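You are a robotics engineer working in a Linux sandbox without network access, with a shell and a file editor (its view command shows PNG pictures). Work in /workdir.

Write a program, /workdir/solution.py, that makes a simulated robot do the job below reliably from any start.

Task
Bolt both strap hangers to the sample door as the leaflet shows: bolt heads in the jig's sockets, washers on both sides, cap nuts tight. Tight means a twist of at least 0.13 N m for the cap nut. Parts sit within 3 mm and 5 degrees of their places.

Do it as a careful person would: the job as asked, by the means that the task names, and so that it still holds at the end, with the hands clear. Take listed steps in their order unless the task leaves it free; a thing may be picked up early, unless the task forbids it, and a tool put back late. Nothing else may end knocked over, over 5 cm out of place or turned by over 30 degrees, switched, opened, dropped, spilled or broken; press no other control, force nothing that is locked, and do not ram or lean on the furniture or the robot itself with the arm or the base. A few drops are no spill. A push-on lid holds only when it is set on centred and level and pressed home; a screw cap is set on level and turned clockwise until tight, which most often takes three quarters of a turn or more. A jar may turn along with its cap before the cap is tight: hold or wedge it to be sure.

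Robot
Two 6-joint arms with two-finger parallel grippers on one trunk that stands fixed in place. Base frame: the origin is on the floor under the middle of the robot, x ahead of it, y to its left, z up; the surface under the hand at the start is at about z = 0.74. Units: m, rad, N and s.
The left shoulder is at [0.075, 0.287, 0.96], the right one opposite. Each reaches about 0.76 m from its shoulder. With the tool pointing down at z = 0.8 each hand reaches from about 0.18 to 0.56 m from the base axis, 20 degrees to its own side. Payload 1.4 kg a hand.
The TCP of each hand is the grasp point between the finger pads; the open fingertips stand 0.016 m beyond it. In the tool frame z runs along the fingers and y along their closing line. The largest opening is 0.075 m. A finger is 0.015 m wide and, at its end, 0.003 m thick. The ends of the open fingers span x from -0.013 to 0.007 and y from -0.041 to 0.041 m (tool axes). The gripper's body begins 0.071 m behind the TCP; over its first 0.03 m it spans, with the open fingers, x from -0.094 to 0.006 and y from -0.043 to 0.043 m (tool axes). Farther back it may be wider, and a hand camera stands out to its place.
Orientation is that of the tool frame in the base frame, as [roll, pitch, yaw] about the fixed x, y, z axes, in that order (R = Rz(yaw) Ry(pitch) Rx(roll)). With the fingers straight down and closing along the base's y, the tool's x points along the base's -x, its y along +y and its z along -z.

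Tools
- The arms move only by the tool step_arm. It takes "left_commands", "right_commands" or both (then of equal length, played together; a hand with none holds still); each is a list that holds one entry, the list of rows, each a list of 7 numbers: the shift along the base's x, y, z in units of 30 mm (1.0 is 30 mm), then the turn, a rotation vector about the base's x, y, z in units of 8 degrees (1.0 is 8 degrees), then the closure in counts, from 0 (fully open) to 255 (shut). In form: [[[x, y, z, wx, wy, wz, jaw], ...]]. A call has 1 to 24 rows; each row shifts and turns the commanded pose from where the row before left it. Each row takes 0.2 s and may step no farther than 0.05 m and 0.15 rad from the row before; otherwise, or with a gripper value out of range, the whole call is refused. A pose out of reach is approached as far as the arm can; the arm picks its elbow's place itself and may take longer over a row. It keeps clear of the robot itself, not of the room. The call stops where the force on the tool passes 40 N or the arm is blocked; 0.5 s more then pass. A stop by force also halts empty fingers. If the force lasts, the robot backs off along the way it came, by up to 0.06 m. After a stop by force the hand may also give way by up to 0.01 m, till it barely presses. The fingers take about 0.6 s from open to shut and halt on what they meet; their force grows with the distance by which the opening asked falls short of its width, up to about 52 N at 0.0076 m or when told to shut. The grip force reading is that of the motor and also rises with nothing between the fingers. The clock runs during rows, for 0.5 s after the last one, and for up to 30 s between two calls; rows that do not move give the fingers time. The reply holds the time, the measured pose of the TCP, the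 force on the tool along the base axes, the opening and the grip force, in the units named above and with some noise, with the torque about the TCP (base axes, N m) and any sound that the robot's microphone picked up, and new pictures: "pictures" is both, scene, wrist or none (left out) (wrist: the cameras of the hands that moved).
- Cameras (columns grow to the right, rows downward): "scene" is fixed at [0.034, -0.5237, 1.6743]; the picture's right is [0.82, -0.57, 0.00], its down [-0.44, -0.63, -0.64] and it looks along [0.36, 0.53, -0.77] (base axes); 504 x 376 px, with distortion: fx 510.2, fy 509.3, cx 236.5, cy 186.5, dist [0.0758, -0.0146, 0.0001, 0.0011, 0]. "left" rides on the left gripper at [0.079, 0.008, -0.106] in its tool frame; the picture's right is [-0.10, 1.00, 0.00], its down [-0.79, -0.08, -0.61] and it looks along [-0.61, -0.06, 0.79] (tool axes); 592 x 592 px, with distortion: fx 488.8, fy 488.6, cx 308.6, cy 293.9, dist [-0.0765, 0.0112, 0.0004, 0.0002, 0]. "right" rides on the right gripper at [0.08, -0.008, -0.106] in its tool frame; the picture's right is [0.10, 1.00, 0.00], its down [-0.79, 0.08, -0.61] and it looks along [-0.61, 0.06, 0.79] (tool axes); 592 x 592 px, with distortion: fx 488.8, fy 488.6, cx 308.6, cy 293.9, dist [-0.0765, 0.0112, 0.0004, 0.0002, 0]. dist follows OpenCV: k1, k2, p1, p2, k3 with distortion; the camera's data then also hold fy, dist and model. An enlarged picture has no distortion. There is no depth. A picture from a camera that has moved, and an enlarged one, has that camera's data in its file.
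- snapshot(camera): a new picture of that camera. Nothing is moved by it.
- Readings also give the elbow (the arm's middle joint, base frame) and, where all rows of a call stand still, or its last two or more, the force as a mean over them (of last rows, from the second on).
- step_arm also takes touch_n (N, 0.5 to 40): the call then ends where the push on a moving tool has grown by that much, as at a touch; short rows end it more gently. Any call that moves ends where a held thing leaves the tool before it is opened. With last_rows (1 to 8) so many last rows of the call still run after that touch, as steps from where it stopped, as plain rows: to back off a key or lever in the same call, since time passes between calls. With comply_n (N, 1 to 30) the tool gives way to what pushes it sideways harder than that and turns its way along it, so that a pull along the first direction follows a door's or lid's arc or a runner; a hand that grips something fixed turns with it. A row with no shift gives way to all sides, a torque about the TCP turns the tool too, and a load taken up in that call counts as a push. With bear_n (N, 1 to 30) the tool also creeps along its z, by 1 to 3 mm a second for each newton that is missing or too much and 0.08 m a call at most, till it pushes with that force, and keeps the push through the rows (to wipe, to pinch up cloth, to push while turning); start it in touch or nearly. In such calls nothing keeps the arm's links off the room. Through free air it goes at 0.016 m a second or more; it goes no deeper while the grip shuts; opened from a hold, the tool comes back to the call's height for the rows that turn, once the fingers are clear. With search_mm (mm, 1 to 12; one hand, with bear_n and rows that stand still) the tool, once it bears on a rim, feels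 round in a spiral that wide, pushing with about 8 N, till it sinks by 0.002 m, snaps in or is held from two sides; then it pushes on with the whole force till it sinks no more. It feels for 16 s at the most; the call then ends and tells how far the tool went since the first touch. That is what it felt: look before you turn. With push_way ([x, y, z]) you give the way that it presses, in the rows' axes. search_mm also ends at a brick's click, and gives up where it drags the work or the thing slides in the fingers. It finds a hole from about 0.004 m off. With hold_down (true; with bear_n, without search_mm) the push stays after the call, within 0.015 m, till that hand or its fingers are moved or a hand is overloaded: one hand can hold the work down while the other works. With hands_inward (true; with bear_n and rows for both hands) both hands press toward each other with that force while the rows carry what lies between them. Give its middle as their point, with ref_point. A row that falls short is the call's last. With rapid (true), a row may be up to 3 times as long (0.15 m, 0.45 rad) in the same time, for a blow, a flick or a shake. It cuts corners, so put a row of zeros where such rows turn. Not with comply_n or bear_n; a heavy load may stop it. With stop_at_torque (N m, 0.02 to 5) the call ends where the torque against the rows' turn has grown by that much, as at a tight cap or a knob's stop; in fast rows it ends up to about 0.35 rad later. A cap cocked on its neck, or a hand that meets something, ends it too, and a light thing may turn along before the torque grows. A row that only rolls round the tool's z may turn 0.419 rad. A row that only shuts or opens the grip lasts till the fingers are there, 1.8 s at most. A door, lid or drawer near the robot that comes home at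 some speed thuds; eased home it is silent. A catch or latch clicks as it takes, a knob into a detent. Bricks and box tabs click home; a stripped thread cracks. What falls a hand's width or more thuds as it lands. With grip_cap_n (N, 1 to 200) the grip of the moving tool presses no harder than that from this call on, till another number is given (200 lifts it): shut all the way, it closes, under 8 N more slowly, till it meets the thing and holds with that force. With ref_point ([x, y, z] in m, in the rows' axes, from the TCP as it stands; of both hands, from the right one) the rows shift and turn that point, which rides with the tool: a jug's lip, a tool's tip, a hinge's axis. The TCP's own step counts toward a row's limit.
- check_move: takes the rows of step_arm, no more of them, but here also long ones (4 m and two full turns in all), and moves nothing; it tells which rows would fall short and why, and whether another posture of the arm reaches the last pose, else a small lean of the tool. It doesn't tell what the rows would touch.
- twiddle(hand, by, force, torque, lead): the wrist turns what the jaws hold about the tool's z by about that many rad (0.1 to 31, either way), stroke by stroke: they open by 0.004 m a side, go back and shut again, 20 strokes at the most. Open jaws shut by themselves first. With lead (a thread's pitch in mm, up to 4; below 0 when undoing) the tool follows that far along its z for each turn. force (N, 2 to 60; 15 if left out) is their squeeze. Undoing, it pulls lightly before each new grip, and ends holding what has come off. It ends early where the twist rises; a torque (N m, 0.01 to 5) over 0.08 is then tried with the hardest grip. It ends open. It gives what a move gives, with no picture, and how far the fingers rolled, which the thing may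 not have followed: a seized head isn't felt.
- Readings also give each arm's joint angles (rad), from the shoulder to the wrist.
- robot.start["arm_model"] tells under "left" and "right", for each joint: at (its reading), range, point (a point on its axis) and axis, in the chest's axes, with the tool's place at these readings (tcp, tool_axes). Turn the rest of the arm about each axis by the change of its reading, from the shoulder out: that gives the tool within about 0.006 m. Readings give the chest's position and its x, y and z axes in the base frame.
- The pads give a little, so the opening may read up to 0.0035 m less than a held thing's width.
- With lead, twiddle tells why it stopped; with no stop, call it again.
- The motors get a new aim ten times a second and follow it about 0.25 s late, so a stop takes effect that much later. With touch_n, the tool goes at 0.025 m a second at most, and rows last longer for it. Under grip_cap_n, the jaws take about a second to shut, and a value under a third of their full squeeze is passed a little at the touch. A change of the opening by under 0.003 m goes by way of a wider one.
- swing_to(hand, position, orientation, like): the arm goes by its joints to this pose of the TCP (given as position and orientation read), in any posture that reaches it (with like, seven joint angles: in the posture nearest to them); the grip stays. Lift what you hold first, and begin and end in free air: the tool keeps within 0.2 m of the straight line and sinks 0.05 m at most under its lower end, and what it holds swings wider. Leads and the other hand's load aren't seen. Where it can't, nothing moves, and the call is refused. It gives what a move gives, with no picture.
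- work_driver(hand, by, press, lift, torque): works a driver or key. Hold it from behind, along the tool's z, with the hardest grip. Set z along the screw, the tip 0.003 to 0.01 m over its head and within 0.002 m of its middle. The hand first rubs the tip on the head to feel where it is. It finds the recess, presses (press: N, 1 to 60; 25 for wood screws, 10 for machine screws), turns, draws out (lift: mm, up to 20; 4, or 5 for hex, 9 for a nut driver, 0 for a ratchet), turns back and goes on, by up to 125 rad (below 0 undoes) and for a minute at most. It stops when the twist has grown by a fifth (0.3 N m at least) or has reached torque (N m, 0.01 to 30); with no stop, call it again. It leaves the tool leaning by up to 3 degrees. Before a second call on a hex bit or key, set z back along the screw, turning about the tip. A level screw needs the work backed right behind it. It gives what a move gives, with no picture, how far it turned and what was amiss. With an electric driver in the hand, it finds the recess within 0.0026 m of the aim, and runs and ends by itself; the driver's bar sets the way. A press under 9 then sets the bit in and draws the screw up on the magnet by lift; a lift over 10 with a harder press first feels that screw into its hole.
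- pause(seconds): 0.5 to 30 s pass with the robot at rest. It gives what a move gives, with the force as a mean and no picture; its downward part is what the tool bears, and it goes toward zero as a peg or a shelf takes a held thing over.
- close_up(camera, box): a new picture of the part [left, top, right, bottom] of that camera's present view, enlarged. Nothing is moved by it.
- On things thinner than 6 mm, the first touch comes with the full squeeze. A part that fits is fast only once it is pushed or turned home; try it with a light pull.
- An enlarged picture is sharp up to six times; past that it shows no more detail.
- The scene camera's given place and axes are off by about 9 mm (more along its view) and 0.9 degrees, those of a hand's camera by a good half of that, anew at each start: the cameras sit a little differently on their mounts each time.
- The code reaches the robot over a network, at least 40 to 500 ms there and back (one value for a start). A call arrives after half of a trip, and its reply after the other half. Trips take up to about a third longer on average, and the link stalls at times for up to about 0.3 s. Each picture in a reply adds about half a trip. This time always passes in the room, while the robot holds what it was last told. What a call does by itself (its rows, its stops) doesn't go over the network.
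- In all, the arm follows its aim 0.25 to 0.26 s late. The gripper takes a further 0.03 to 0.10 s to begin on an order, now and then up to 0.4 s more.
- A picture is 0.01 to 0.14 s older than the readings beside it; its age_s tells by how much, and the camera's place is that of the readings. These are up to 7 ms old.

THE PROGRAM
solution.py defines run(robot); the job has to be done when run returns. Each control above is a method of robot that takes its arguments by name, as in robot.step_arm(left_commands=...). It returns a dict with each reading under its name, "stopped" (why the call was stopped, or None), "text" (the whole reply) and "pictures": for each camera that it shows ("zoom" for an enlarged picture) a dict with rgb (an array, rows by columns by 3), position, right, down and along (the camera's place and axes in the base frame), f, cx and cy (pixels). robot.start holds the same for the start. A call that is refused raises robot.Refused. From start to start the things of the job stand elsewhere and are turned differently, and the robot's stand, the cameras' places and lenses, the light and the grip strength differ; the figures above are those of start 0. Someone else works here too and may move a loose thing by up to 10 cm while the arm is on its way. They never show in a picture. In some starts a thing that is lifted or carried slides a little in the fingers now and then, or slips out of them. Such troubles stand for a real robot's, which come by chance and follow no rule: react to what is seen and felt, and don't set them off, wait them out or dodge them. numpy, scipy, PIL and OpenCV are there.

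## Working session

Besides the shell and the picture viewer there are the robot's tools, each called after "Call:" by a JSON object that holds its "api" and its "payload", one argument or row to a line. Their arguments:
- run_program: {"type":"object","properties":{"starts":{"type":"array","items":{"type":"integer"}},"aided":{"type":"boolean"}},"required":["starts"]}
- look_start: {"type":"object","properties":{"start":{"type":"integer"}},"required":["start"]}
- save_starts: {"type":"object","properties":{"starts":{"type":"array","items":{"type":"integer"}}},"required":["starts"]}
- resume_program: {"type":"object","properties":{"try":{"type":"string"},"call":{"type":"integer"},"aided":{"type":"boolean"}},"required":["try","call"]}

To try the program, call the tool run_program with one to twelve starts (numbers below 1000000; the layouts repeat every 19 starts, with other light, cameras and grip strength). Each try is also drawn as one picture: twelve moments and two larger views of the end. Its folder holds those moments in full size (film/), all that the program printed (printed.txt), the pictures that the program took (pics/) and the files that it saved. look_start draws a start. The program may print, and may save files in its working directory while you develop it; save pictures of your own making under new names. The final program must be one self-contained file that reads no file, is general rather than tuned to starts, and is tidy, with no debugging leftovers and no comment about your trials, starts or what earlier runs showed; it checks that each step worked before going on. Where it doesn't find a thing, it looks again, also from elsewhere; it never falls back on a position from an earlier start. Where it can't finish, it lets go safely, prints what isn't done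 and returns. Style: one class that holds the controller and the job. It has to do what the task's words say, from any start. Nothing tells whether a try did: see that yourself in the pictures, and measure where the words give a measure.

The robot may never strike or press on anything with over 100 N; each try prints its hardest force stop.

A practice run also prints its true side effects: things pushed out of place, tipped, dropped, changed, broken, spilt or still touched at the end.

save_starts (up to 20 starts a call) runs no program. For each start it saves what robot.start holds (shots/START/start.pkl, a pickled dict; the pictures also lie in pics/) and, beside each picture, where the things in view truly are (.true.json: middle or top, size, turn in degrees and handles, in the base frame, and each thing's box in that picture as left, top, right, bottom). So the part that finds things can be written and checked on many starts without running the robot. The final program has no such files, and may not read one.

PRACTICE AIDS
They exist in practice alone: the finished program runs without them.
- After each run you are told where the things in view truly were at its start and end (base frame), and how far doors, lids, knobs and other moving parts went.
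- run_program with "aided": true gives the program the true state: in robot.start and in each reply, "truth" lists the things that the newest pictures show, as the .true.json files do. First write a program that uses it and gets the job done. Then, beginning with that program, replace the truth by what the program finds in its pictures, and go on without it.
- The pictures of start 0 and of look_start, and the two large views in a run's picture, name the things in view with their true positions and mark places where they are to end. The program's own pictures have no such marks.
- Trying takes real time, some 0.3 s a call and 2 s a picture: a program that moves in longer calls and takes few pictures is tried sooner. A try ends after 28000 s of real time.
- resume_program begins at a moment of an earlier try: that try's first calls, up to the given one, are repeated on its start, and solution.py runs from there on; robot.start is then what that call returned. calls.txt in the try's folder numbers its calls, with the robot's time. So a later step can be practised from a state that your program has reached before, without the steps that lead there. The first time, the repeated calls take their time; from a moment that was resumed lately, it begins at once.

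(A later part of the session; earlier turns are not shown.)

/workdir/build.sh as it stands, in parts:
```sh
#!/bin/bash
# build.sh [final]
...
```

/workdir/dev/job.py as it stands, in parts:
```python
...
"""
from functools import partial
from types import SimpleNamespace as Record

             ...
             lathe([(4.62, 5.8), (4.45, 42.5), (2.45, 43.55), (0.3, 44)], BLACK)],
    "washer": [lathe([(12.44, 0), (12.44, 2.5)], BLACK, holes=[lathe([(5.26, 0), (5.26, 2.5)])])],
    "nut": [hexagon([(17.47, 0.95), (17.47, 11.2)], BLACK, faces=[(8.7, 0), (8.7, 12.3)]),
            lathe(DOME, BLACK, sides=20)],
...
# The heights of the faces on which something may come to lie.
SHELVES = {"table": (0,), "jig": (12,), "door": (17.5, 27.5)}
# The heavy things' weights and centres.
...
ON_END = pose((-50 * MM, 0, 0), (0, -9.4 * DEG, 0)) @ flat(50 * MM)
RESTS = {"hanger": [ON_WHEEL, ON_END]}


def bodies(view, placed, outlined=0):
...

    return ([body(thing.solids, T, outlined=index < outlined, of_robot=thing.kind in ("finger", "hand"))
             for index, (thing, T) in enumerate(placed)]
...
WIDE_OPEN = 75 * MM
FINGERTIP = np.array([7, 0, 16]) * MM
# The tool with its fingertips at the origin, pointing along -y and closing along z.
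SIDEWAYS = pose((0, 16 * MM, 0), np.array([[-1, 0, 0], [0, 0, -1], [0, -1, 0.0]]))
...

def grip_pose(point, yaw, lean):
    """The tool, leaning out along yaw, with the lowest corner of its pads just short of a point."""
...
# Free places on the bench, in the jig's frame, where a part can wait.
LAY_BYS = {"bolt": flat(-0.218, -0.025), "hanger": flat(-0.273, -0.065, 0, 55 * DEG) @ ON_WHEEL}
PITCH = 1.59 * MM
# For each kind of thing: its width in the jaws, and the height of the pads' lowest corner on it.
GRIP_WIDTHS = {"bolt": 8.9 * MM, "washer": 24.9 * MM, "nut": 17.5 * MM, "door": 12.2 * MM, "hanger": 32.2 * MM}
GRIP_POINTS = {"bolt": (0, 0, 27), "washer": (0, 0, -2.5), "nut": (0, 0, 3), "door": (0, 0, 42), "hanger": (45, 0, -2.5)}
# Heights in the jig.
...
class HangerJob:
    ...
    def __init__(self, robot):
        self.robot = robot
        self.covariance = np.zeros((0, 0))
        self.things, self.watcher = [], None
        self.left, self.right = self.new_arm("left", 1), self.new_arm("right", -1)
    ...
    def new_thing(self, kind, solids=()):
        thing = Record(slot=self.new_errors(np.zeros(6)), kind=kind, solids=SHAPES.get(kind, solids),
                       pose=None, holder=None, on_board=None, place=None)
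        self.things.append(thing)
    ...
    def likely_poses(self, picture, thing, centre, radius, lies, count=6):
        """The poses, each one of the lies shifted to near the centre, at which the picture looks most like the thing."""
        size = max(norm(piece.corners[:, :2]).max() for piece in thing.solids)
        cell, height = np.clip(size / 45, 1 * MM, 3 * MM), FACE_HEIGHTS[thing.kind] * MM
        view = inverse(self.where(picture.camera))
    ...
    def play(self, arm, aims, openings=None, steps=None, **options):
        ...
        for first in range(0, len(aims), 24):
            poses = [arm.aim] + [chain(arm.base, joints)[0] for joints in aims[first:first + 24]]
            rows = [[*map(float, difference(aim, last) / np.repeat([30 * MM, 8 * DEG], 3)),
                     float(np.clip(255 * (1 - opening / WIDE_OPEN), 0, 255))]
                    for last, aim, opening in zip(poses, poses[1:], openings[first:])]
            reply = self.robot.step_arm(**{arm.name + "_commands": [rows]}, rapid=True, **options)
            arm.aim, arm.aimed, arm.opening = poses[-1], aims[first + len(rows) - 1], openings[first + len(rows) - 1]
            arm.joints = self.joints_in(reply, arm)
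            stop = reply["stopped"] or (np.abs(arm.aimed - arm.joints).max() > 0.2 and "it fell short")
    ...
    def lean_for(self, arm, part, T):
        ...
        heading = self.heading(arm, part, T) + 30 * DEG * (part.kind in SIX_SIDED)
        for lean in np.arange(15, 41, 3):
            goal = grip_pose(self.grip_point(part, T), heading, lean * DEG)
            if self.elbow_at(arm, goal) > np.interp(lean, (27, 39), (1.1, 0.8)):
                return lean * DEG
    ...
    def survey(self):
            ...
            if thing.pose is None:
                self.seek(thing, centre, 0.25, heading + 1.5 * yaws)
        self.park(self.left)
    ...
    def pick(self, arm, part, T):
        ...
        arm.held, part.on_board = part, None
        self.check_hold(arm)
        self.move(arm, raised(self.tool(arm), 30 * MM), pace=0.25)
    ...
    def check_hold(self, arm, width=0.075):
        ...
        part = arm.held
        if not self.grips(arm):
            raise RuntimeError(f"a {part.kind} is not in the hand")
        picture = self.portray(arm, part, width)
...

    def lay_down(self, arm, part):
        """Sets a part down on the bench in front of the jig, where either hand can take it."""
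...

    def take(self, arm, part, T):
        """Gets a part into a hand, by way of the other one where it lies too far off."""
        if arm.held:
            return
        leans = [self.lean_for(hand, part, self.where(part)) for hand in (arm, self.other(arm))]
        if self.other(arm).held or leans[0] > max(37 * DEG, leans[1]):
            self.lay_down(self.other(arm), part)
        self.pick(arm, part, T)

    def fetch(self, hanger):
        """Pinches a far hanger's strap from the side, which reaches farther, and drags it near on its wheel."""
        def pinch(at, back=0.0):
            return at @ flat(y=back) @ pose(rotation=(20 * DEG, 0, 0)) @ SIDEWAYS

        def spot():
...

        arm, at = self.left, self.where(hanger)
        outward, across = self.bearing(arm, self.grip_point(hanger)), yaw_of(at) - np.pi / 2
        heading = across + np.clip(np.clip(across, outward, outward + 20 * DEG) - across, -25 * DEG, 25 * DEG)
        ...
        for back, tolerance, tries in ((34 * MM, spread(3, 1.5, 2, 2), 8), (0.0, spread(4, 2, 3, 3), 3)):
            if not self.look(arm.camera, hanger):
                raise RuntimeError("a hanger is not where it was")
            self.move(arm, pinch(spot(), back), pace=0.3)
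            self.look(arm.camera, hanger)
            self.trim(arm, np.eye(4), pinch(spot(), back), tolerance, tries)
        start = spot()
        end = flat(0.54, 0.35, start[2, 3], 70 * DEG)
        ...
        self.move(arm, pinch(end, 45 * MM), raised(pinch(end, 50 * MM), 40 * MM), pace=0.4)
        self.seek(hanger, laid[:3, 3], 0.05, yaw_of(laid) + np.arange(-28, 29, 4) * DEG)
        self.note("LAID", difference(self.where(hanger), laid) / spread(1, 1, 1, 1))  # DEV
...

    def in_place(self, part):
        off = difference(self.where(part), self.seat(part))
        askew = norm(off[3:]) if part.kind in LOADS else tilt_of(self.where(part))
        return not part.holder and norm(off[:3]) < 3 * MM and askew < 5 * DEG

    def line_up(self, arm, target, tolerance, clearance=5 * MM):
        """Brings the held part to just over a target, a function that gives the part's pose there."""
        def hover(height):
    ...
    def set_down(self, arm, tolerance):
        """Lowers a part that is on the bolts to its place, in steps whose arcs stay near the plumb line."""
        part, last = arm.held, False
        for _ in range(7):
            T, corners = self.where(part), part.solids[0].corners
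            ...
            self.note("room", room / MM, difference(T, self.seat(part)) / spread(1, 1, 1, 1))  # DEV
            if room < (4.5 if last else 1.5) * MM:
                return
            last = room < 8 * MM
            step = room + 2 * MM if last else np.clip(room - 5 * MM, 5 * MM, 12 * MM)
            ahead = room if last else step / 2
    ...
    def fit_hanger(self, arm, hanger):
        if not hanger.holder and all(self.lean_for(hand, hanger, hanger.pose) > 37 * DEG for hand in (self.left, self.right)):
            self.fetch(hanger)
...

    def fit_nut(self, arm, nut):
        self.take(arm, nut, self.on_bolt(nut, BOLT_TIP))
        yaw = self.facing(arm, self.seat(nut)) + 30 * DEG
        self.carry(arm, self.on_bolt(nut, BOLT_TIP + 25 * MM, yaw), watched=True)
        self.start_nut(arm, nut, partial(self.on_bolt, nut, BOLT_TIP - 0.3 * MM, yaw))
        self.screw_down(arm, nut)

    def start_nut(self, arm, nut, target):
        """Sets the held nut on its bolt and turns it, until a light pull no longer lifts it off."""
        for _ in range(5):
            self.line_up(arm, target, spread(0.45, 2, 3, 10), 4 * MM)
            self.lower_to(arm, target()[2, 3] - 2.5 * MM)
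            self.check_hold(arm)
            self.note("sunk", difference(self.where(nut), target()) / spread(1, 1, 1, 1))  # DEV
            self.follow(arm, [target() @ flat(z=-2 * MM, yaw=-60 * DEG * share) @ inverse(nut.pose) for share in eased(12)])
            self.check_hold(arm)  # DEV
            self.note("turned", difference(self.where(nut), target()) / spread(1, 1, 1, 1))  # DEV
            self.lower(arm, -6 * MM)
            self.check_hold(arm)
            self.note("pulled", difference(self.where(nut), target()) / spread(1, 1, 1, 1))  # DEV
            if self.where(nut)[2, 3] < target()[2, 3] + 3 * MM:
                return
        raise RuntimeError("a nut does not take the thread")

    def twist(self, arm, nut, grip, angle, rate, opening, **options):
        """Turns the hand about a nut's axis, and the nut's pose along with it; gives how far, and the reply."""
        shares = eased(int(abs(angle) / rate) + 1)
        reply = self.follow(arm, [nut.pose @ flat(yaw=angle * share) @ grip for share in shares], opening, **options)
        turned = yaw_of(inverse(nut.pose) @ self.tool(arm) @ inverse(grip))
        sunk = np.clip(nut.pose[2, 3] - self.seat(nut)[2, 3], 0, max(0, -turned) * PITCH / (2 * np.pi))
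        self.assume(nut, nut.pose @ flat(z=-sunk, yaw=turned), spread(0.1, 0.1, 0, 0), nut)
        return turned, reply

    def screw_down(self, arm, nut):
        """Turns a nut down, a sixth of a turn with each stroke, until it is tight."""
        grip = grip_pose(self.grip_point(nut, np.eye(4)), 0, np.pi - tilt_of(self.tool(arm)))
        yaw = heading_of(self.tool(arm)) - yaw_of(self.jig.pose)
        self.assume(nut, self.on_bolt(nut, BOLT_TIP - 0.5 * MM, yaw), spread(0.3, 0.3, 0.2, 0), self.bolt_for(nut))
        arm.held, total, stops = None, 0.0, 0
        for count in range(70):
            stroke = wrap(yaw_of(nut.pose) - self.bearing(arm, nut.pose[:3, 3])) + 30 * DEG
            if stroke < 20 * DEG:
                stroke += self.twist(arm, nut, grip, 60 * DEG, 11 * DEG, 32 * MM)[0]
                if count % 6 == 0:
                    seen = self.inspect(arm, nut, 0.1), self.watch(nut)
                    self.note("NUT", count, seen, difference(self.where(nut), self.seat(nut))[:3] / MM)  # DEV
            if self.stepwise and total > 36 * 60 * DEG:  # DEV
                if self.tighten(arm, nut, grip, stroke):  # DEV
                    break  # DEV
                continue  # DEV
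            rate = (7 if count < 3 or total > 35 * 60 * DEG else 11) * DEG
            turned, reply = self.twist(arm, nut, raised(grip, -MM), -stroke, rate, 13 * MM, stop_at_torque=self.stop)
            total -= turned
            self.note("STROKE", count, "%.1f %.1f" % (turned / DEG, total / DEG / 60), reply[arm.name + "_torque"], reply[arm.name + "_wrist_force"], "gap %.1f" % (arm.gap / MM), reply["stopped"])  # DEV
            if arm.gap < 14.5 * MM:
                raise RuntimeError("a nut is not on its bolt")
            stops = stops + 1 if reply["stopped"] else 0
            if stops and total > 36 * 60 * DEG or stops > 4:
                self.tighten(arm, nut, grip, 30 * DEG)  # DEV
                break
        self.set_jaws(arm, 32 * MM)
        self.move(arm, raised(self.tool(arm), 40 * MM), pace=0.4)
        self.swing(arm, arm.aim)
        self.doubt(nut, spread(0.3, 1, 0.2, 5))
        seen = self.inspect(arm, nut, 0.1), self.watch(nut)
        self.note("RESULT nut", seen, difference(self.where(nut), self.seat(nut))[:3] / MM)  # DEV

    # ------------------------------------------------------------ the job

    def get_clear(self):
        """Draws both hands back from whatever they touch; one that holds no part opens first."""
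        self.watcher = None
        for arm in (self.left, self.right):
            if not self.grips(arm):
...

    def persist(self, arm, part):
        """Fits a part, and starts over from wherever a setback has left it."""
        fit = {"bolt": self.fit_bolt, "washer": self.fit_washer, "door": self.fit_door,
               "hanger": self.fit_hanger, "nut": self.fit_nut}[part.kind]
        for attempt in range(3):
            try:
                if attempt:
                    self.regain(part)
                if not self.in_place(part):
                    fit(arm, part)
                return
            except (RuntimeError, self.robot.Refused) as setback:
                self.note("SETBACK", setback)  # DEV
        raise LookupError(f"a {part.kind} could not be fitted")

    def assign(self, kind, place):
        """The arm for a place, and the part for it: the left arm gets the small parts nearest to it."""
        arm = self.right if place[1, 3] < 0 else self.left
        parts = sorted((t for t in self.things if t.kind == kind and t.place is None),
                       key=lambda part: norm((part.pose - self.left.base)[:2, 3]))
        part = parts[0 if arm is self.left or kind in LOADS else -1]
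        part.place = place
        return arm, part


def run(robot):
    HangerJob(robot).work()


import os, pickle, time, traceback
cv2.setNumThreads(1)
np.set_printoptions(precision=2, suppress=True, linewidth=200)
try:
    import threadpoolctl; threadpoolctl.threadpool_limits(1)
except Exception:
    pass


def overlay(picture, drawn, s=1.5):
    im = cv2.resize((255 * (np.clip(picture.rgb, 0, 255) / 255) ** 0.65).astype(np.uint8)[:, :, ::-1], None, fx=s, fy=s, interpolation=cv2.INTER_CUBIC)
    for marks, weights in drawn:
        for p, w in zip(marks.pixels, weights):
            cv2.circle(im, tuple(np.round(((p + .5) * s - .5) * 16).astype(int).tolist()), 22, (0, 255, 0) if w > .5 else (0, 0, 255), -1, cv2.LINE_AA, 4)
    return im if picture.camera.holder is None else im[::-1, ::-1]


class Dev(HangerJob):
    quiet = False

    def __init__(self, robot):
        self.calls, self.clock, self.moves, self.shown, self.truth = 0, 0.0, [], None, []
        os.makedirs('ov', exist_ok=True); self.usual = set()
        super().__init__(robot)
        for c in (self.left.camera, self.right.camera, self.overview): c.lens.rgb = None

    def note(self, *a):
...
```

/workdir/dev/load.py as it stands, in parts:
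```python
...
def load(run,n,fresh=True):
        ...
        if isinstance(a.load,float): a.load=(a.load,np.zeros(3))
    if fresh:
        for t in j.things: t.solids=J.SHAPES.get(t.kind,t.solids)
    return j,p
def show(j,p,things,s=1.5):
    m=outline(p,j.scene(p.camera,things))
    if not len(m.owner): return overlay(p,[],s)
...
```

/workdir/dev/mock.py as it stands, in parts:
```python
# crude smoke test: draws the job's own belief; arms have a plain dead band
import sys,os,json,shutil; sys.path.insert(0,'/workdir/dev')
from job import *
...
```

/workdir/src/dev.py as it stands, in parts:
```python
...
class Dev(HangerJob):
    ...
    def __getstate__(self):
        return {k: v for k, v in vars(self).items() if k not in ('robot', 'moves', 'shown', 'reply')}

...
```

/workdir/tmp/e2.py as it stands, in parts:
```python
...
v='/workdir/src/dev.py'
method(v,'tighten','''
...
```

View /workdir/tmp/a.png

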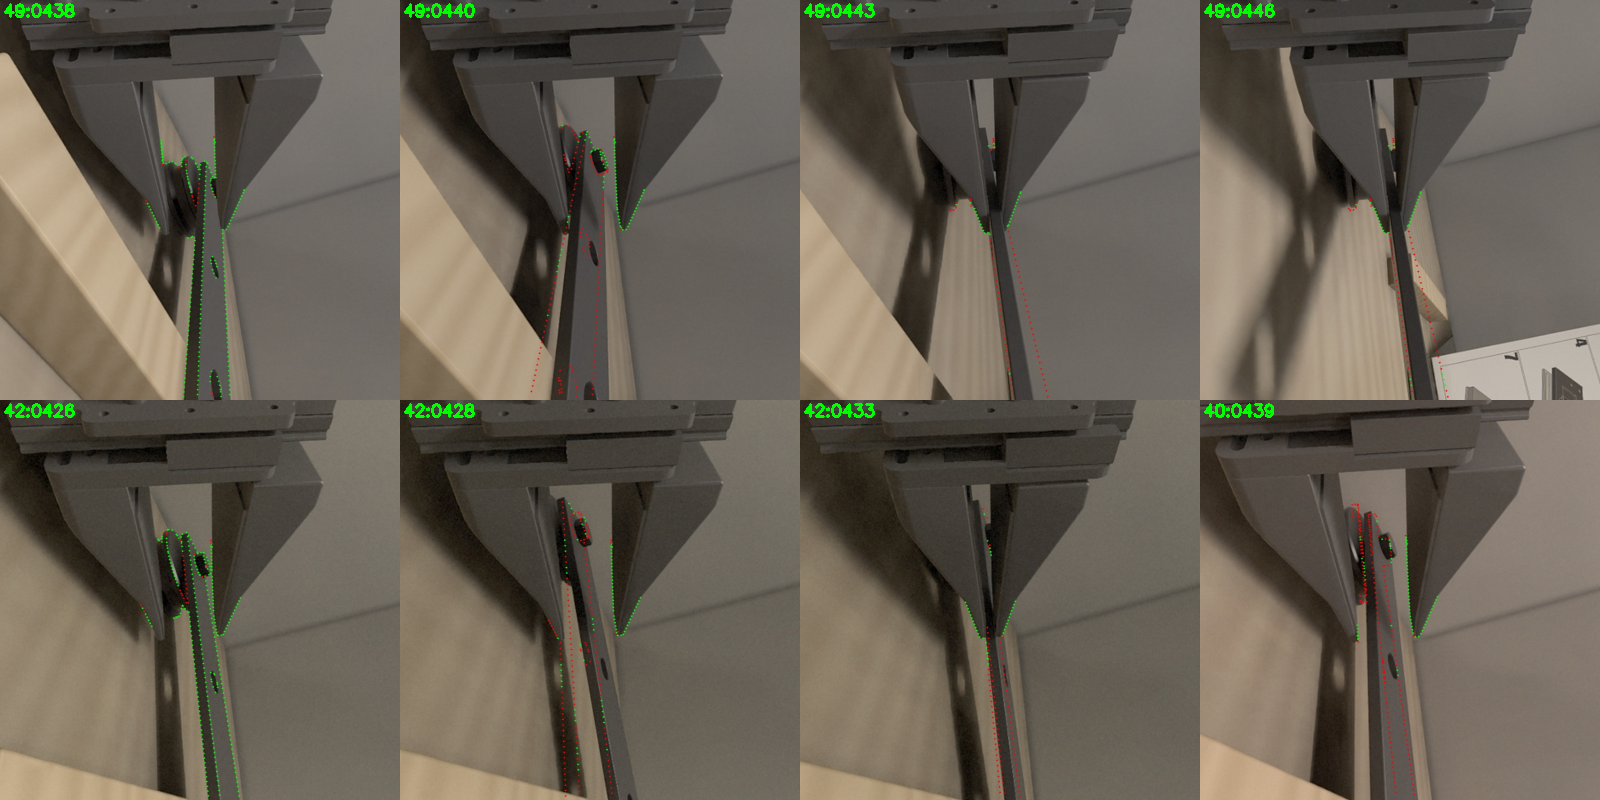

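```bash
cd /workdir && cp -r src src_017 && cat > tmp/e1.py <<'P'
import sys; sys.path.insert(0,'/workdir/dev')
from ed import *
# ---- model
sub(a,"from functools import partial\n","from collections import Counter\nfrom functools import partial\n")
sub(b,'''    "washer": [lathe([(12.44, 0), (12.44, 2.5)], BLACK, holes=[lathe([(5.26, 0), (5.26, 2.5)])])],
''','''    **{name: [lathe([(12.44, 0), (12.44, 2.5)], colour, holes=[lathe([(5.26, 0), (5.26, 2.5)])])]
       for name, colour in (("washer", BLACK), ("washer on a strap", STRAP))},
''')
sub(b,'''SHELVES = {"table": (0,), "jig": (12,), "door": (17.5, 27.5)}''','''SHELVES = {"table": (0,), "jig": (12,), "board": (12, 21), "door": (17.5, 27.5)}''')
sub(b,'''RESTS = {"hanger": [ON_WHEEL, ON_END]}
''','''RESTS = {"hanger": [ON_WHEEL, ON_END],
         "bolt": [np.eye(4), pose((-22 * MM, 0, 7.4 * MM), (0, 94 * DEG, 0)) @ flat(yaw=30 * DEG)],
         "nut": [np.eye(4), pose((-10 * MM, 0, 8.7 * MM), (0, 90 * DEG, 0)) @ flat(yaw=30 * DEG)]}
''')
sub(b,'''    return ([body(thing.solids, T, outlined''','''    def shape(thing, T):
        on_strap = thing.kind == "washer" and not thing.holder and T[2, 3] > TABLE_Z + DOOR_TOP
        return SHAPES["washer on a strap"] if on_strap else thing.solids

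    return ([body(shape(thing, T), T, outlined''')
sub(b,'''FINGERTIP = np.array([7, 0, 16]) * MM
''','''# The corner of the pads that is lowest when the hand leans out, and the other one.
FINGERTIP, FAR_TIP = np.array([7, 0, 16]) * MM, np.array([-5.5, 0, 16]) * MM
# The units of a row of step_arm, and the grain to which the robot rounds a row.
ROW_UNITS, ROW_GRAIN = np.repeat([30 * MM, 8 * DEG], 3), np.repeat([0.1 * MM, 0.01 * DEG], 3)
''')
method(b,'grip_pose','''
def lean_of(tool):
    return np.arctan2(-tool[2, 0], -tool[2, 2])


def grip_pose(point, yaw, lean):
    """The tool, leaning out along yaw, with the lowest corner of its pads just short of a point."""
    rotation = turn((0, 0, yaw)) @ turn((0, -lean, 0)) @ TOOL_DOWN
    corner = np.asarray(point) - 2 * MM * np.array([np.cos(yaw), np.sin(yaw), 0])
    return pose(corner - rotation @ FINGERTIP, rotation)
''')
sub(b,'''# The corner of the pads that is lowest when the hand leans out, and the other one.
FINGERTIP, FAR_TIP = np.array([7, 0, 16]) * MM, np.array([-5.5, 0, 16]) * MM
''','''# The corner of the pads that is lowest when the hand leans out.
FINGERTIP = np.array([7, 0, 16]) * MM
''')
sub(b,'''LAY_BYS = {"bolt": flat(-0.218, -0.025), "hanger": flat(-0.273, -0.065, 0, 55 * DEG) @ ON_WHEEL}
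PITCH = 1.59 * MM
''','''LAY_BY = flat(-0.218, -0.025)
LARGE_LAY_BYS = {"door": flat(-0.10, 0.29), "hanger": flat(-0.273, -0.065, 0, 55 * DEG) @ ON_WHEEL}
# Where to look for a thing, from where it is thought to be.
ASIDES = np.array([(0, 0), (0, -0.08), (0, 0.08), (-0.08, 0), (0.08, 0)])
# The thread's pitch, and how far a nut runs down it freely.
PITCH, FREE_RUN = 1.59 * MM, 8.83 * MM
# The twist, in N m, to which nuts are tightened: the reading holds up to 0.17 of the joints' friction.
TIGHT = 0.42
''')
sub(b,'''"door": (0, 0, 42), "hanger": (45, 0, -2.5)}''','''"door": (0, 0, 42), "hanger": (61, 0, -3.5)}''')
# ---- control
sub(c,'''pose=None, holder=None, on_board=None, place=None)''','''pose=None, last=None, holder=None, on_board=None, place=None, run=None,
                       searches=0, fitted=False)''')
sub(c,'''        self.robot = robot
''','''        self.robot = robot
        self.setbacks = RuntimeError, np.linalg.LinAlgError, robot.Refused
''')
sub(c,'''            poses = [arm.aim] + [chain(arm.base, joints)[0] for joints in aims[first:first + 24]]
            rows = [[*map(float, difference(aim, last) / np.repeat([30 * MM, 8 * DEG], 3)),
                     float(np.clip(255 * (1 - opening / WIDE_OPEN), 0, 255))]
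                    for last, aim, opening in zip(poses, poses[1:], openings[first:])]
            reply = self.robot.step_arm(**{arm.name + "_commands": [rows]}, rapid=True, **options)
            arm.aim, arm.aimed, arm.opening = poses[-1], aims[first + len(rows) - 1], openings[first + len(rows) - 1]
''','''            rows, aim = [], arm.aim
            for joints, opening in zip(aims[first:first + 24], openings[first:]):
                step = np.round(difference(chain(arm.base, joints)[0], aim) / ROW_GRAIN) * ROW_GRAIN
                rows.append(np.r_[step / ROW_UNITS, np.clip(255 * (1 - opening / WIDE_OPEN), 0, 255)].tolist())
                aim = advanced(aim, step)
            reply = self.robot.step_arm(**{arm.name + "_commands": [rows]}, rapid=True, **options)
            arm.aim, arm.aimed, arm.opening = aim, joints, opening
''')
sub(c,'''        size = max(norm(piece.corners[:, :2]).max() for piece in thing.solids)
''','''        size = max(norm(apply(lies[0], piece.corners)[:, :2]).max() for piece in thing.solids)
''')
# ---- job
sub(d,'''        for lean in np.arange(15, 41, 3):''','''        for lean in np.arange(15, 49, 3):''')
sub(d,'''np.interp(lean, (27, 39), (1.1, 0.8))''','''np.interp(lean, (27, 48), (1.1, 0.575))''')
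method(d,'seek','''
    def view(self, point):
        """Brings a hand to where its camera looks down at a point, and gives that camera."""
        arm = self.left if point[1] > 0.05 else self.right
        self.park(self.other(arm))
        arm.opening, outward = WIDE_OPEN, self.bearing(arm, point)
        x, y = point[:2] - 0.15 * np.array([np.cos(outward), np.sin(outward)])
        self.travel(arm, grip_pose((np.clip(x, 0.25, 0.48), np.clip(y, -0.4, 0.38), VIEW_Z), outward, 10 * DEG))
        return arm.camera

    def seek(self, thing, centre, radius, yaw, askew=0.0):
        """Looks for a thing around a centre, from as many places as it takes; after a setback, from a new one first."""
        thing.pose = thing.holder = None
        if thing.kind in SIX_SIDED:
            turns = np.arange(0, 360, 15)
        else:
            turns = np.zeros(1) if thing.kind == "washer" else np.arange(-52, 53, 4)
        thing.searches += askew > 0
        for aside in [*np.roll(ASIDES, min(1 - thing.searches, 0), 0), *2.5 * ASIDES[1:]]:
            picture = self.photograph(self.view(centre[:2] + aside))
            self.take_bearings(picture)
            if self.find(picture, thing, centre[:2] + aside / 2, radius + norm(aside) / 2, yaw + turns * DEG, askew):
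                return
        raise LookupError(f"a {thing.kind} is not to be found")

    def shows_at_place(self, part, T):
        """Looks from above for a part that was last at T, over its place: it may be down in it, or have caught."""
        picture = self.photograph(self.view(T[:3, 3]), T[:3, 3], None if part.kind in LOADS else 0.11)
        self.take_bearings(picture, [part])
        guesses = [partial(self.assume, part, at, spreads, self.jig)
                   for spreads in (spread(1, 0.5, 1, 2), spread(3, 4, 4, 6))
                   for at in (pose(self.seat(part)[:3, 3], T[:3, :3]), T)]
        return self.best_guess(picture, [part], guesses, 40, 0.42) > 0
''')
sub(d,'''self.seek(thing, centre, 0.25, heading + 1.5 * yaws)''','''self.seek(thing, np.array(centre), 0.25, heading)''')
method(d,'pick','''
    def approach(self, arm, part, heading, lean):
        """Brings the open jaws down around a part; for one that lies low, until they touch down."""
        def grip(height=0.0):
            point = self.grip_point(part) + 5 * MM * (part.pose[:3, 2] - UP) + lies_flat * 2.5 * MM * UP
            return advanced(grip_pose(point, heading, lean), -height * self.sinking(arm, point))

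        if lean == np.inf:
            raise LookupError(f"a {part.kind} lies out of reach")
        lies_flat = part.kind == "washer" and part.on_board is None
        low = lies_flat or self.fallen(part)
        self.note("PICK", arm.name, part.kind, part.pose[:3, 3] / MM, round(heading / DEG), round(lean / DEG))  # DEV
        arm.opening, arm.stiction, self.watcher = GRIP_WIDTHS[part.kind] + 16 * MM, 0.7 * arm.stiction, None
        self.park(self.other(arm))
        self.travel(arm, raised(grip(), 40 * MM))
        self.doubt(part, spread(0.5, 0.05, 0.1, 0))
        if not self.inspect(arm, part, 0.14):
            raise RuntimeError(f"a {part.kind} is not where it was")
        if part.kind == "nut" and not low:
            self.measure_flats(arm, part)
            heading += wrap(yaw_of(part.pose) - heading, 60 * DEG)
        self.move(arm, grip(8 * MM))
        for _ in range(3):
            if not self.inspect(arm, part):
                raise RuntimeError(f"a {part.kind} is not where it was")
            if not self.trim(arm, np.eye(4), grip(7 * MM), spread(1, 3.5, 2, 2)):
                break
        self.lower(arm, self.tool(arm)[2, 3] - grip()[2, 3] + low * 2 * MM)
        if not low:
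            self.trim(arm, np.eye(4), grip(), spread(1.5, 2, 3, 3), 4)

    def lift(self, arm, part):
        """Shuts the jaws on a part and lifts it."""
        self.set_jaws(arm, GRIP_WIDTHS[part.kind] - (12 if part.kind in LOADS else 5) * MM, rows=5)
        self.assume(part, part.pose, spread(0.7, 0.15, 1.5, 2), part, arm)
        part.pose[1, 3] -= self.grip_point(part, part.pose)[1]
        arm.held, part.on_board = part, None
        self.check_hold(arm)
        self.move(arm, raised(self.tool(arm), 30 * MM), pace=0.25)
        self.check_hold(arm)

    def pick(self, arm, part, T):
        """Picks a part up, with a lean that also serves at T."""
        at = part.pose
        lean = max(self.lean_for(arm, part, at), self.lean_for(arm, part, T) + (part.kind in LOADS) * at[2, 0])
        self.approach(arm, part, self.heading(arm, part, at), lean)
        self.lift(arm, part)
        if part.kind == "bolt":
            self.measure_flats(arm, part)

    def fallen(self, part):
        return tilt_of(self.where(part)) > 45 * DEG

    def stand_up(self, part):
        """Stands a fallen bolt or nut up, or else turns it so that a hand can reach over it to its foot."""
        foot = np.arctan2(-part.pose[1, 2], -part.pose[0, 2])
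        for heading, lean in ((foot, 45 * DEG), (foot + np.pi, 35 * DEG)):
            goal = grip_pose(self.grip_point(part), heading, lean)
            arm = max(self.left, self.right, key=lambda hand: self.elbow_at(hand, goal))
            if self.elbow_at(arm, goal) > 0.6:
                self.park(arm)
                self.approach(arm, part, heading, lean)
                self.lift(arm, part)
                self.lay_down(arm)
                return
        raise LookupError(f"a {part.kind} lies out of reach")
''')
method(d,'check_hold','''
    def shows_held(self, arm, width):
        """Sees where the held part is; it may have slid in the fingers."""
        part = arm.held
        picture = self.portray(arm, part, width)
        self.take_bearings(picture)
        slides = [partial(self.doubt, part, spreads, pose(self.grip_point(part, np.eye(4))))
                  for spreads in (spread(0.05, 0.15, 0.2, 0.1), spread(0.3, 2, 1.5, 0.5), spread(0.7, 5, 4, 2))]
        seen = self.best_guess(picture, [part], slides[:1], 25, 0.68) or self.best_guess(picture, [part], slides, 60, 0.4)
        seen = self.watch(part) or seen
        weight, centre = LOADS.get(part.kind, NO_LOAD)
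        arm.load = weight, apply(part.pose, centre)
        return seen

    def check_hold(self, arm, width=0.075):
        if not self.grips(arm):
            raise RuntimeError(f"a {arm.held.kind} is not in the hand")
        if not self.shows_held(arm, width):
            raise RuntimeError(f"a {arm.held.kind} does not show in the hand")
''')
method(d,'lay_down','''
    def lay_by(self, part):
        return self.jig.pose @ LARGE_LAY_BYS.get(part.kind, LAY_BY)

    def lay_down(self, arm):
        """Sets the held part down on a free place on the bench, as upright as the hand can get it."""
        part, self.watcher = arm.held, None
        T = self.lay_by(part)
        self.park(self.other(arm))
        if part.kind not in LOADS:
            T = T @ flat(yaw=self.facing(arm, T))
        lean = lean_of(T @ inverse(part.pose))
        upright = 0 < lean < 70 * DEG
        if not upright:
            self.park(arm)
            hand = grip_pose(UP, self.bearing(arm, T[:3, 3]) - arm.side * np.pi / 2, (35 if lean > 0 else -42) * DEG)
            T = pose(T[:3, 3], (hand @ part.pose)[:3, :3])
            T = raised(T, -(part.solids[0].corners @ T[2, :3]).min())
        self.travel(arm, raised(T, 12 * MM) @ inverse(part.pose), 0.89 if part is self.door else TRAVEL_Z)
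        self.shows_held(arm, 0.16)
        self.trim(arm, part.pose, raised(T, 10 * MM), spread(8, 6, 2, 10), 4)
        self.lower_to(arm, T[2, 3] - 2 * MM)
        T = shifted(T, difference(self.where(part), T)[:3] * (1, 1, 0))
        if not (self.let_go(arm, T, spread(2.5, 0.1, 0.2, 3)) and upright) or part.kind in LOADS:
            self.seek(part, T[:3, 3], 0.06, yaw_of(T))
''')
method(d,'take','''
    def take(self, arm, part, T):
        """Gets a part into a hand, by way of the other one where it lies too far off."""
        for _ in range(3):
            if self.fallen(part):
                self.stand_up(part)
        if self.fallen(part):
            raise RuntimeError(f"a {part.kind} does not stay upright")
        leans = [self.lean_for(hand, part, part.pose) for hand in (arm, self.other(arm))]
        if leans[0] > max(37 * DEG, leans[1]) and part is not self.door:
            self.pick(self.other(arm), part, self.lay_by(part))
            self.lay_down(self.other(arm))
        self.pick(arm, part, T)
''')
sub(d,'''            if not self.look(arm.camera, hanger):
                raise RuntimeError("a hanger is not where it was")
            self.move(arm, pinch(spot(), back), pace=0.3)
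            self.look(arm.camera, hanger)
            self.trim(arm, np.eye(4), pinch(spot(), back), tolerance, tries)
''','''            self.move(arm, sighted(back), pace=0.3)
            self.trim(arm, np.eye(4), sighted(back), tolerance, tries)
''')
sub(d,'''        arm, at = self.left, self.where(hanger)
''','''        def sighted(back):
            if not self.look(arm.camera, hanger):
                raise RuntimeError("a hanger is not where it was")
            return pinch(raised(spot(), -2.5 * MM), back)

        arm, at = self.left, self.where(hanger)
''')
sub(d,'''self.seek(hanger, laid[:3, 3], 0.05, yaw_of(laid) + np.arange(-28, 29, 4) * DEG)''','''self.seek(hanger, laid[:3, 3], 0.05, yaw_of(laid))''')
method(d,'in_place','''
    def in_place(self, part):
        place = self.on_bolt(part, part.place[2, 3]) if part.kind in ("washer", "nut") else self.seat(part)
        off = difference(self.where(part), place)
        askew = norm(off[3:]) if part.kind in LOADS else tilt_of(self.where(part))
        return not part.holder and norm(off[:3]) < 3 * MM and askew < 5 * DEG
''')
sub(d,'''        part, last = arm.held, False
''','''        part, pushes = arm.held, 0
''')
sub(d,'''            if room < (4.5 if last else 1.5) * MM:
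                return
            last = room < 8 * MM
''','''            if room < (1.5 + 3 * pushes) * MM:
                return
            last = room < 8 * MM
            pushes += last
''')
sub(d,'''        if not hanger.holder and all(self.lean_for(hand, hanger, hanger.pose) > 37 * DEG for hand in (self.left, self.right)):''',
'''        leans = [self.lean_for(hand, hanger, hanger.pose) for hand in (self.left, self.right)]
        if min(leans) > 37 * DEG and hanger.pose[2, 3] < TABLE_Z + 30 * MM:''')
method(d,'fit_nut','''
    def fit_nut(self, arm, nut):
        if nut.run is None:
            self.take(arm, nut, self.on_bolt(nut, BOLT_TIP))
            yaw = self.facing(arm, self.seat(nut)) + 30 * DEG
            self.carry(arm, self.on_bolt(nut, BOLT_TIP + 25 * MM, yaw), watched=True)
            self.start_nut(arm, nut, partial(self.on_bolt, nut, BOLT_TIP - 0.3 * MM, yaw))
        else:
            self.approach(arm, nut, self.heading(arm, nut, nut.pose), self.lean_for(arm, nut, nut.pose))
            self.stand_by(arm, nut)
        self.screw_down(arm, nut)
        self.move(arm, raised(self.tool(arm), 40 * MM), pace=0.4)
        self.doubt(nut, spread(0.3, 1, 0.2, 5))
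        self.inspect(arm, nut, 0.1)
        self.watch(nut)
        self.note("RESULT nut", difference(self.where(nut), self.seat(nut))[:3] / MM)  # DEV
''')
sub(d,'''            self.follow(arm, [target() @ flat(z=-2 * MM, yaw=-60 * DEG * share) @ inverse(nut.pose) for share in eased(12)])
            self.check_hold(arm)  # DEV
            self.note("turned", difference(self.where(nut), target()) / spread(1, 1, 1, 1))  # DEV
''','''            nut.run, grip = 0.0, inverse(nut.pose)
            self.follow(arm, [target() @ flat(z=-2 * MM, yaw=-60 * DEG * share) @ grip for share in eased(12)])
''')
sub(d,'''            if self.where(nut)[2, 3] < target()[2, 3] + 3 * MM:
                return
''','''            if self.where(nut)[2, 3] < target()[2, 3] + 3 * MM:
                return
            nut.run = None
''')
method(d,'twist','''
    def twist(self, arm, nut, grip, angle, rate, opening, **options):
        """Turns the hand about a nut's axis, at a rate for each row; tells whether it was stopped."""
        shares = eased(int(abs(angle) / rate) + 1)
        reply = self.follow(arm, [nut.pose @ flat(yaw=angle * share) @ grip for share in shares], opening, **options)
        self.track(arm, nut, grip)
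        if angle < 0: self.note("STROKE", "%.2f" % (nut.run / PITCH * 6), reply[arm.name + "_torque"], reply[arm.name + "_wrist_force"], "gap %.1f" % (arm.gap / MM), reply["stopped"], difference(self.tool(arm), nut.pose @ grip)[:3] / MM)  # DEV
        return bool(reply["stopped"])

    @staticmethod
    def on_flats(arm):
        return 14.5 * MM < arm.gap < 18.7 * MM

    def track(self, arm, nut, grip):
        """Turns a nut's pose as the hand has turned, and down its thread if the jaws held it."""
        turned = yaw_of(inverse(nut.pose) @ self.tool(arm) @ inverse(grip))
        run = -turned * PITCH / (2 * np.pi) * self.on_flats(arm)
        sunk = min(run, max(nut.pose[2, 3] - self.seat(nut)[2, 3], 0))
        self.assume(nut, nut.pose @ flat(z=-sunk, yaw=turned), spread(0.1, 0.1, 0, 0), nut)
        nut.run += run
        if arm.gap < 14.5 * MM:
            raise RuntimeError("a nut is not on its bolt")
''')
method(d,'screw_down','''
    def screw_down(self, arm, nut):
        """Turns a nut down, a sixth of a turn with each stroke, until it is tight."""
        def stroke():
            return wrap(yaw_of(nut.pose) - self.bearing(arm, nut.pose[:3, 3])) + 30 * DEG

        grip = grip_pose((-1.5 * MM, 0, 2.5 * MM), 0, lean_of(self.tool(arm)))
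        yaw, height = heading_of(self.tool(arm)) - yaw_of(self.jig.pose), BOLT_TIP - 0.5 * MM - min(nut.run, FREE_RUN)
        self.assume(nut, self.on_bolt(nut, height, yaw), spread(0.3, 0.3, 0.2, 0), self.bolt_for(nut))
        arm.held, stiff = None, False
        for count in range(60):
            seated = stiff or nut.run > FREE_RUN
            unsure = seated or count % 6 == 0 or not self.on_flats(arm)
            if stroke() < 25 * DEG:
                self.twist(arm, nut, grip, 60 * DEG, 11 * DEG, 32 * MM)
            if unsure:
                self.inspect(arm, nut, 0.1)
                self.watch(nut)
                self.note("NUT", count, difference(self.where(nut), self.seat(nut))[:3] / MM)  # DEV
            if seated:
                if self.tighten(arm, nut, grip, stroke()):
                    return
            elif self.twist(arm, nut, grip, -stroke(), (7 if count < 3 else 11) * DEG, 13 * MM, stop_at_torque=0.2):
                stiff = True
                self.set_jaws(arm, 32 * MM)
                self.swing(arm, arm.aim)
        raise RuntimeError("a nut does not get tight")

    def tighten(self, arm, nut, grip, stroke):
        """Turns a nut on in small steps with the hardest grip, lets go, and tells whether it is tight."""
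        self.trim(arm, np.eye(4), nut.pose @ grip, spread(1, 1.2, 2, 2), 4)
        self.set_jaws(arm, 0, rows=5)
        least, twists = arm.gap, [0.0]
        for angle in np.arange(3 * DEG, stroke, 3 * DEG):
            reply = self.follow(arm, [nut.pose @ flat(yaw=short - angle) @ grip for short in (1.5 * DEG, 0)])
            twists.append(reply[arm.name + "_torque"][2] * self.on_flats(arm))
            least = min(least, arm.gap)
            self.note("TIGHT %.0f" % (angle / DEG), "turned %.1f" % (yaw_of(inverse(nut.pose) @ self.tool(arm) @ inverse(grip)) / DEG), reply[arm.name + "_torque"], reply[arm.name + "_wrist_force"], "gap %.1f" % (arm.gap / MM))  # DEV
            if min(twists[-2:]) > TIGHT or arm.gap > least + 0.8 * MM:
                break
        self.track(arm, nut, grip)
        self.set_jaws(arm, 32 * MM)
        return max(twists) > TIGHT
''')
sub(d,'''        """Draws both hands back from whatever they touch; one that holds no part opens first."""''','''        """Draws both hands back from whatever they touch; one that holds no loose part opens first."""''')
sub(d,'''            if not self.grips(arm):
                arm.held, arm.load = None, NO_LOAD''','''            if not self.grips(arm) or arm.held.run is not None:
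                arm.held, arm.load = None, NO_LOAD''')
method(d,'regain','''
    def empty_hands(self):
        """Gets both hands clear and lays down what they hold; tells whether they held anything."""
        self.get_clear()
        holders = [arm for arm in (self.left, self.right) if arm.held]
        for arm in holders:
            self.lay_down(arm)
        return bool(holders)

    def regain(self, part):
        """Finds a part again after a setback, with both hands empty."""
        T = part.last = part.last if part.pose is None else self.where(part)
        if self.empty_hands():
            return
        part.pose = part.holder = None
        if norm(difference(T, self.seat(part))[:2]) < 15 * MM and self.shows_at_place(part, T):
            return
        board = self.board.pose
        if part.on_board is not None and not self.look(self.view(board[:3, 3]), self.board):
            self.seek(self.board, board[:3, 3], 0.13, yaw_of(board))
        else:
            part.on_board = part.run = None
            self.seek(part, T[:3, 3], 0.15, yaw_of(T), 2)
''')
method(d,'persist','''
    def persist(self, arm, part):
        """Fits a part, and starts over from wherever a setback has left it."""
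        fit = {"bolt": self.fit_bolt, "washer": self.fit_washer, "door": self.fit_door,
               "hanger": self.fit_hanger, "nut": self.fit_nut}[part.kind]
        for attempt in range(7):
            try:
                if attempt:
                    self.regain(part)
                if part.kind == "nut" or not self.in_place(part):
                    fit(arm, part)
                if not self.in_place(part):
                    raise RuntimeError(f"a {part.kind} is not in its place")
                part.fitted = True
                return
            except self.setbacks as setback:
                print(f"Setback: {setback}.")
                self.note("SETBACK", setback)  # DEV
        raise LookupError(f"a {part.kind} could not be fitted")
''')
sub(d,'''        return arm, part


def run''','''        return arm, part

    def review(self):
        """Looks once more at the parts that hold the others down."""
        self.watcher = None
        parts = [thing for thing in self.things if thing.kind in ("door", "hanger", "nut")]
        for part in sorted(parts, key=lambda thing: -thing.place[1, 3]):
            part.fitted = self.shows_at_place(part, part.pose) and self.in_place(part)
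            self.note("REVIEW", part.kind, part.fitted, difference(self.where(part), self.seat(part)) / spread(1, 1, 1, 1))  # DEV

    def work(self):
        try:
            self.survey()
            for kind, places in STEPS:
                for place in places:
                    self.persist(*self.assign(kind, place))
            self.review()
        except (LookupError, *self.setbacks) as obstacle:
            print(f"Stopped: {obstacle}.")
            self.note("GAVE UP", traceback.format_exc())  # DEV
        for retreat in (self.empty_hands, partial(self.park, self.left), partial(self.park, self.right)):
            try:
                retreat()
            except (LookupError, *self.setbacks) as obstacle:
                print(f"While drawing back: {obstacle}.")
        missing = Counter(thing.kind for thing in self.things if thing.kind in GRIP_WIDTHS and not thing.fitted)
        if missing:
            print("Not fitted: " + ", ".join(f"{count} x {kind}" for kind, count in missing.items()) + ".")
        else:
            print("Both hangers are bolted on, and all four nuts are tight.")


def run''')
v='/workdir/src/dev.py'
method(v,'tighten','')
method(v,'pick','''
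    def lift(self, arm, part, *a, **k):
        super().lift(arm, part, *a, **k)
        self.note(' in hand', part.pose[:3, 3] / MM, 'tilt %.1f' % (tilt_of(self.where(part)) / DEG), 'tip', apply(inverse(part.pose), FINGERTIP) / MM)

    def assign(self, kind, place):
        step = next(i for i, (k, ps) in enumerate(STEPS) if any(p is place for p in ps))
        if step and place is STEPS[step][1][0]: self.checkpoint('step%d' % (step - 1))
        return super().assign(kind, place)

    def seek(self, thing, *a, **k):
        super().seek(thing, *a, **k)
        self.note('FOUND', thing.kind, thing.pose[:3, 3] / MM, 'tilt %.0f' % (tilt_of(thing.pose) / DEG))
''')
sub(v,"('robot', 'moves', 'shown', 'reply')","('robot', 'moves', 'shown', 'reply', 'setbacks') and not callable(v)")
P
python tmp/e1.py && cat > src/scenario.py <<'P'
def scenario(job, start):
    if start < 1000:
        return job.work()
    # practice of the recovery: the hand opens on the way
    job.survey(); job.flush(); job.report()
    rng = np.random.default_rng(start)
    todo = {}
    carry = job.carry
    def dropping(arm, T, *a, **k):
        if todo.pop(arm.held.kind, None):
            here, goal = job.tool(arm), T @ inverse(arm.held.pose)
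            mid = advanced(here, difference(goal, here) * rng.uniform(.35, .8)); mid[2, 3] = TRAVEL_Z
            job.travel(arm, mid @ pose(rotation=(0, rng.uniform(-.5, .5), 0)))
            job.note('DROP', arm.held.kind, job.where(arm.held)[:3, 3] / MM)
            job.set_jaws(arm, .05); job.set_jaws(arm, 0)
            raise RuntimeError('dropped for practice')
        return carry(arm, T, *a, **k)
    job.carry = dropping
    for kind, step in (('bolt', 0), ('washer', 1), ('nut', 5)):
        todo[kind] = True
        arm, part = job.assign(kind, STEPS[step][1][start % 4])
        try:
            if kind == 'nut':
                job.take(arm, part, job.seat(part))
                try: job.carry(arm, job.seat(part, BOLT_TIP + .025, job.facing(arm, job.seat(part))))
                except RuntimeError: job.regain(part)
                job.take(arm, part, job.seat(part)); job.lay_down(arm)
            else:
                job.persist(arm, part)
            job.note('DONE', kind)
        except (LookupError, RuntimeError) as e:
            job.note('GAVE UP', e); print('gave up', e)
            job.empty_hands()
            if part.pose is None: job.assume(part, job.seat(part), spread(1, 1, 1, 1))
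P
./build.sh && cat dev/mock.py
```

```text
1849 lines
# crude smoke test: draws the job's own belief; arms have a plain dead band
import sys,os,json,shutil; sys.path.insert(0,'/workdir/dev')
from job import *
import job as J
st=int(sys.argv[1])
d='/workdir/tmp/m_start%d'%st; shutil.rmtree(d,ignore_errors=True); os.makedirs(d); os.chdir(d)
class R:
    class Refused(Exception): pass
    start=pickle.load(open(f'/workdir/shots/{st%38}/start.pkl','rb'))
    def __init__(s):
        s.q={};s.cmd={};s.qc={};s.gap={'left':.075,'right':.075}; s.state=dict(s.start); s.clock=0
    def bind(s,j):
        s.j=j
        for a in (j.left,j.right): s.q[a.name]=a.joints.copy(); s.qc[a.name]=a.joints.copy(); s.cmd[a.name]=a.aim.copy()
        T=json.load(open(f'/workdir/shots/{st%19}/pics/000_scene.true.json'))['things']
        A=np.array([(x,y) for y in COLUMNS for x in (85,25,-30)]+[(-85,72)])*MM; B=np.array([t['centre'][:2] for t in T[3:16]])
        a,b=A-A.mean(0),B-B.mean(0); yaw=np.arctan2((a[:,0]*b[:,1]-a[:,1]*b[:,0]).sum(),(a*b).sum())
        Tb=flat(*B.mean(0),.74,yaw)@flat(*-A.mean(0))
        s.W=[(j.jig,flat(.563,.056,.74)),(j.door,flat(*T[0]['centre'][:2],.74,(T[0]['yaw']+90)*DEG)),(j.board,Tb)]+[(p,Tb@at) for p,at in j.riders(j.board)]
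        s.H=[flat(*T[k]['centre'][:2],.762,(T[k]['yaw']+90)*DEG)@flat(-.044) for k in (1,2)]
    def step_arm(s,left_commands=None,right_commands=None,rapid=False,**k):
        for n,c in (('left',left_commands),('right',right_commands)):
            if c is None: continue
            a=getattr(s.j,n); assert 1<=len(c[0])<=24
            for row in c[0]:
                v=np.array(row[:6])*np.repeat([.03,8*DEG],3); f=3 if rapid else 1
                assert norm(v[:3])<=.05*f and norm(v[3:])<=.15*f and 0<=row[6]<=255,row
                s.cmd[n]=advanced(s.cmd[n],v); s.clock+=.2
                for _ in range(8): s.qc[n]=s.qc[n]+joint_step(*chain(a.base,s.qc[n]),s.cmd[n])
                rest,lead=s.j.friction(a,s.q[n]); e=s.qc[n]-rest
                s.q[n]=s.q[n]+np.sign(e)*(np.maximum(np.abs(e)-lead-PULSE_START,0)*PULSE_GAIN if len(c[0])==2 else np.maximum(np.abs(e)-lead,0))
            g=.075*(1-row[6]/255); tip=apply(s.j.tool(a),FINGERTIP)
            for t in s.j.things:
                if t.kind in GRIP_WIDTHS and t.pose is not None and (norm(s.j.grip_point(t)-tip)<.008 or t.holder is a): g=max(g,GRIP_WIDTHS[t.kind]-.001)
            T=chain(a.base,s.q[n])[0]; ang=s.q[n]*[-a.side,1,1,1,-a.side,-a.side]+[0,0,0,0,np.pi/2,0]
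            s.state.update({n+'_position':T[:3,3],n+'_orientation':Rotation.from_matrix(T[:3,:3]).as_euler('xyz'),n+'_joint angles':np.insert(ang,2,0),n+'_finger_gap':max(g,.003)})
        s.clock+=.7; s.state['clock']=s.clock
        return dict(s.state)
    def swing_to(s,hand,position,orientation,like=None):
        a=getattr(s.j,hand); s.cmd[hand]=pose(position,Rotation.from_euler('xyz',orientation).as_matrix())
        for _ in range(30): s.qc[hand]=s.qc[hand]+joint_step(*chain(a.base,s.qc[hand]),s.cmd[hand])
        s.q[hand]=s.qc[hand].copy()
        return s.step_arm(**{hand+'_commands':[[[0]*6+[255*(1-a.opening/.075)]]]})
    def draw(s,name,box):
        j=s.j; cam=[t for t in j.things if t.kind==name][0]; L=cam.lens; W,H=L.size; s.clock+=.3
        z=W/(box[2]-box[0]) if box else 1; c=(L.centre+.5-(box[:2] if box else 0))*z
        k=2; p=Record(focal=L.focal[0]*z/k*np.ones(2),centre=c/k-.5)
        V=inverse(j.where(cam)); sc=j.scene(cam)+[Record(solids=t.solids,pose=V@T,up=UP) for t,T in s.W if t.pose is None]
        if any(h.pose is None for h in j.hangers): sc+=[Record(solids=SHAPES['hanger'],pose=V@T,up=UP) for T in s.H]
        px=np.stack(np.meshgrid(np.arange(W//k),np.arange(H//k)),-1).reshape(-1,2)
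        rgb=cv2.resize(cast(sc,rays_through(p,px))[1].reshape(H//k,W//k,3),None,fx=k,fy=k).astype(np.uint8)
        C=chain(cam.holder.base,s.q[name])[0]@cam.mount if cam.holder else cam.mount
        return dict(rgb=rgb,f=L.focal[0]*z,cx=c[0],cy=c[1],position=C[:3,3],right=C[:3,0],down=C[:3,1],along=C[:3,2])
    def snapshot(s,camera): return {'pictures':{camera:s.draw(camera,None)}}
    def close_up(s,camera,box): return {'pictures':{'zoom':s.draw(camera,box)}}
r=R(); init=Dev.__init__
def hooked(self,robot): init(self,robot); r.bind(self)
Dev.__init__=hooked
low=Dev.lower; Dev.lower=lambda s,a,d: low(s,a,d) if d>0 else None
run(r)
```

```bash
cd /workdir && python - <<'P'
import sys; sys.path.insert(0,'dev')
from ed import *
sub('dev/load.py',"    if fresh:\n","    for t in j.things:\n        for k,v in dict(last=None,run=None,searches=0,fitted=False).items(): vars(t).setdefault(k,v)\n    if fresh:\n")
sub('dev/mock.py',"n+'_finger_gap':max(g,.003)})","n+'_finger_gap':max(g,.003),n+'_torque':[0,0,max([0]+[(t.run-.0088)*1000 for t in s.j.things if t.run and not t.fitted])]})")
P
cat > tmp/t1.py <<'P'
import sys,resource; sys.path.insert(0,'dev')
from load import *
print(resource.getrusage(0).ru_maxrss//1024)
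for kind,r in (('bolt',.15),('bolt',.25),('nut',.15),('washer',.15)):
    j,p=load('016_start23',60)
    b=[t for t in j.things if t.kind=='bolt' and t.pose is None][0]
    if kind!='bolt':
        b=[t for t in j.things if t.kind==kind][0]; print('was',b.pose[:3,3]/MM); b.pose=None
    b.on_board=None
    j.take_bearings(p); t=time.process_time()
    m=j.match
    def mm(pic,g,*a,**k):
        T=g[0].pose; pic.weights=np.zeros(1); s=m(pic,g,*a,**k)
        if pic.weights.mean()>.42: print('   ',(T[:3,3]/MM).round(),'tilt %.0f'%(tilt_of(T)/DEG),'%.2f'%pic.weights.mean(),len(pic.weights),'%.1f'%s)
        return s
    j.match=mm
    s=j.find(p,b,np.array((.52,-.05)),r,np.arange(0,360,15)*DEG if kind!='washer' else [0],2)
    print(kind,s,None if b.pose is None else (b.pose[:3,3]/MM,tilt_of(b.pose)/DEG),time.process_time()-t,resource.getrusage(0).ru_maxrss//1024)
P
python tmp/t1.py
```

```text
80Traceback (most recent call last):
  File "/workdir/tmp/t1.py", line 5, in <module>
    j,p=load('016_start23',60)
        ~~~~^^^^^^^^^^^^^^^^^^
  File "/workdir/dev/load.py", line 6, in load
    st,p=pickle.load(open('/workdir/runs/%s/ov/%04d.pkl'%(run,n),'rb'))
                     ~~~~^^^^^^^^^^^^^^^^^^^^^^^^^^^^^^^^^^^^^^^^^^^^^
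FileNotFoundError: [Errno 2] No such file or directory: '/workdir/runs/016_start23/ov/0060.pkl'
```

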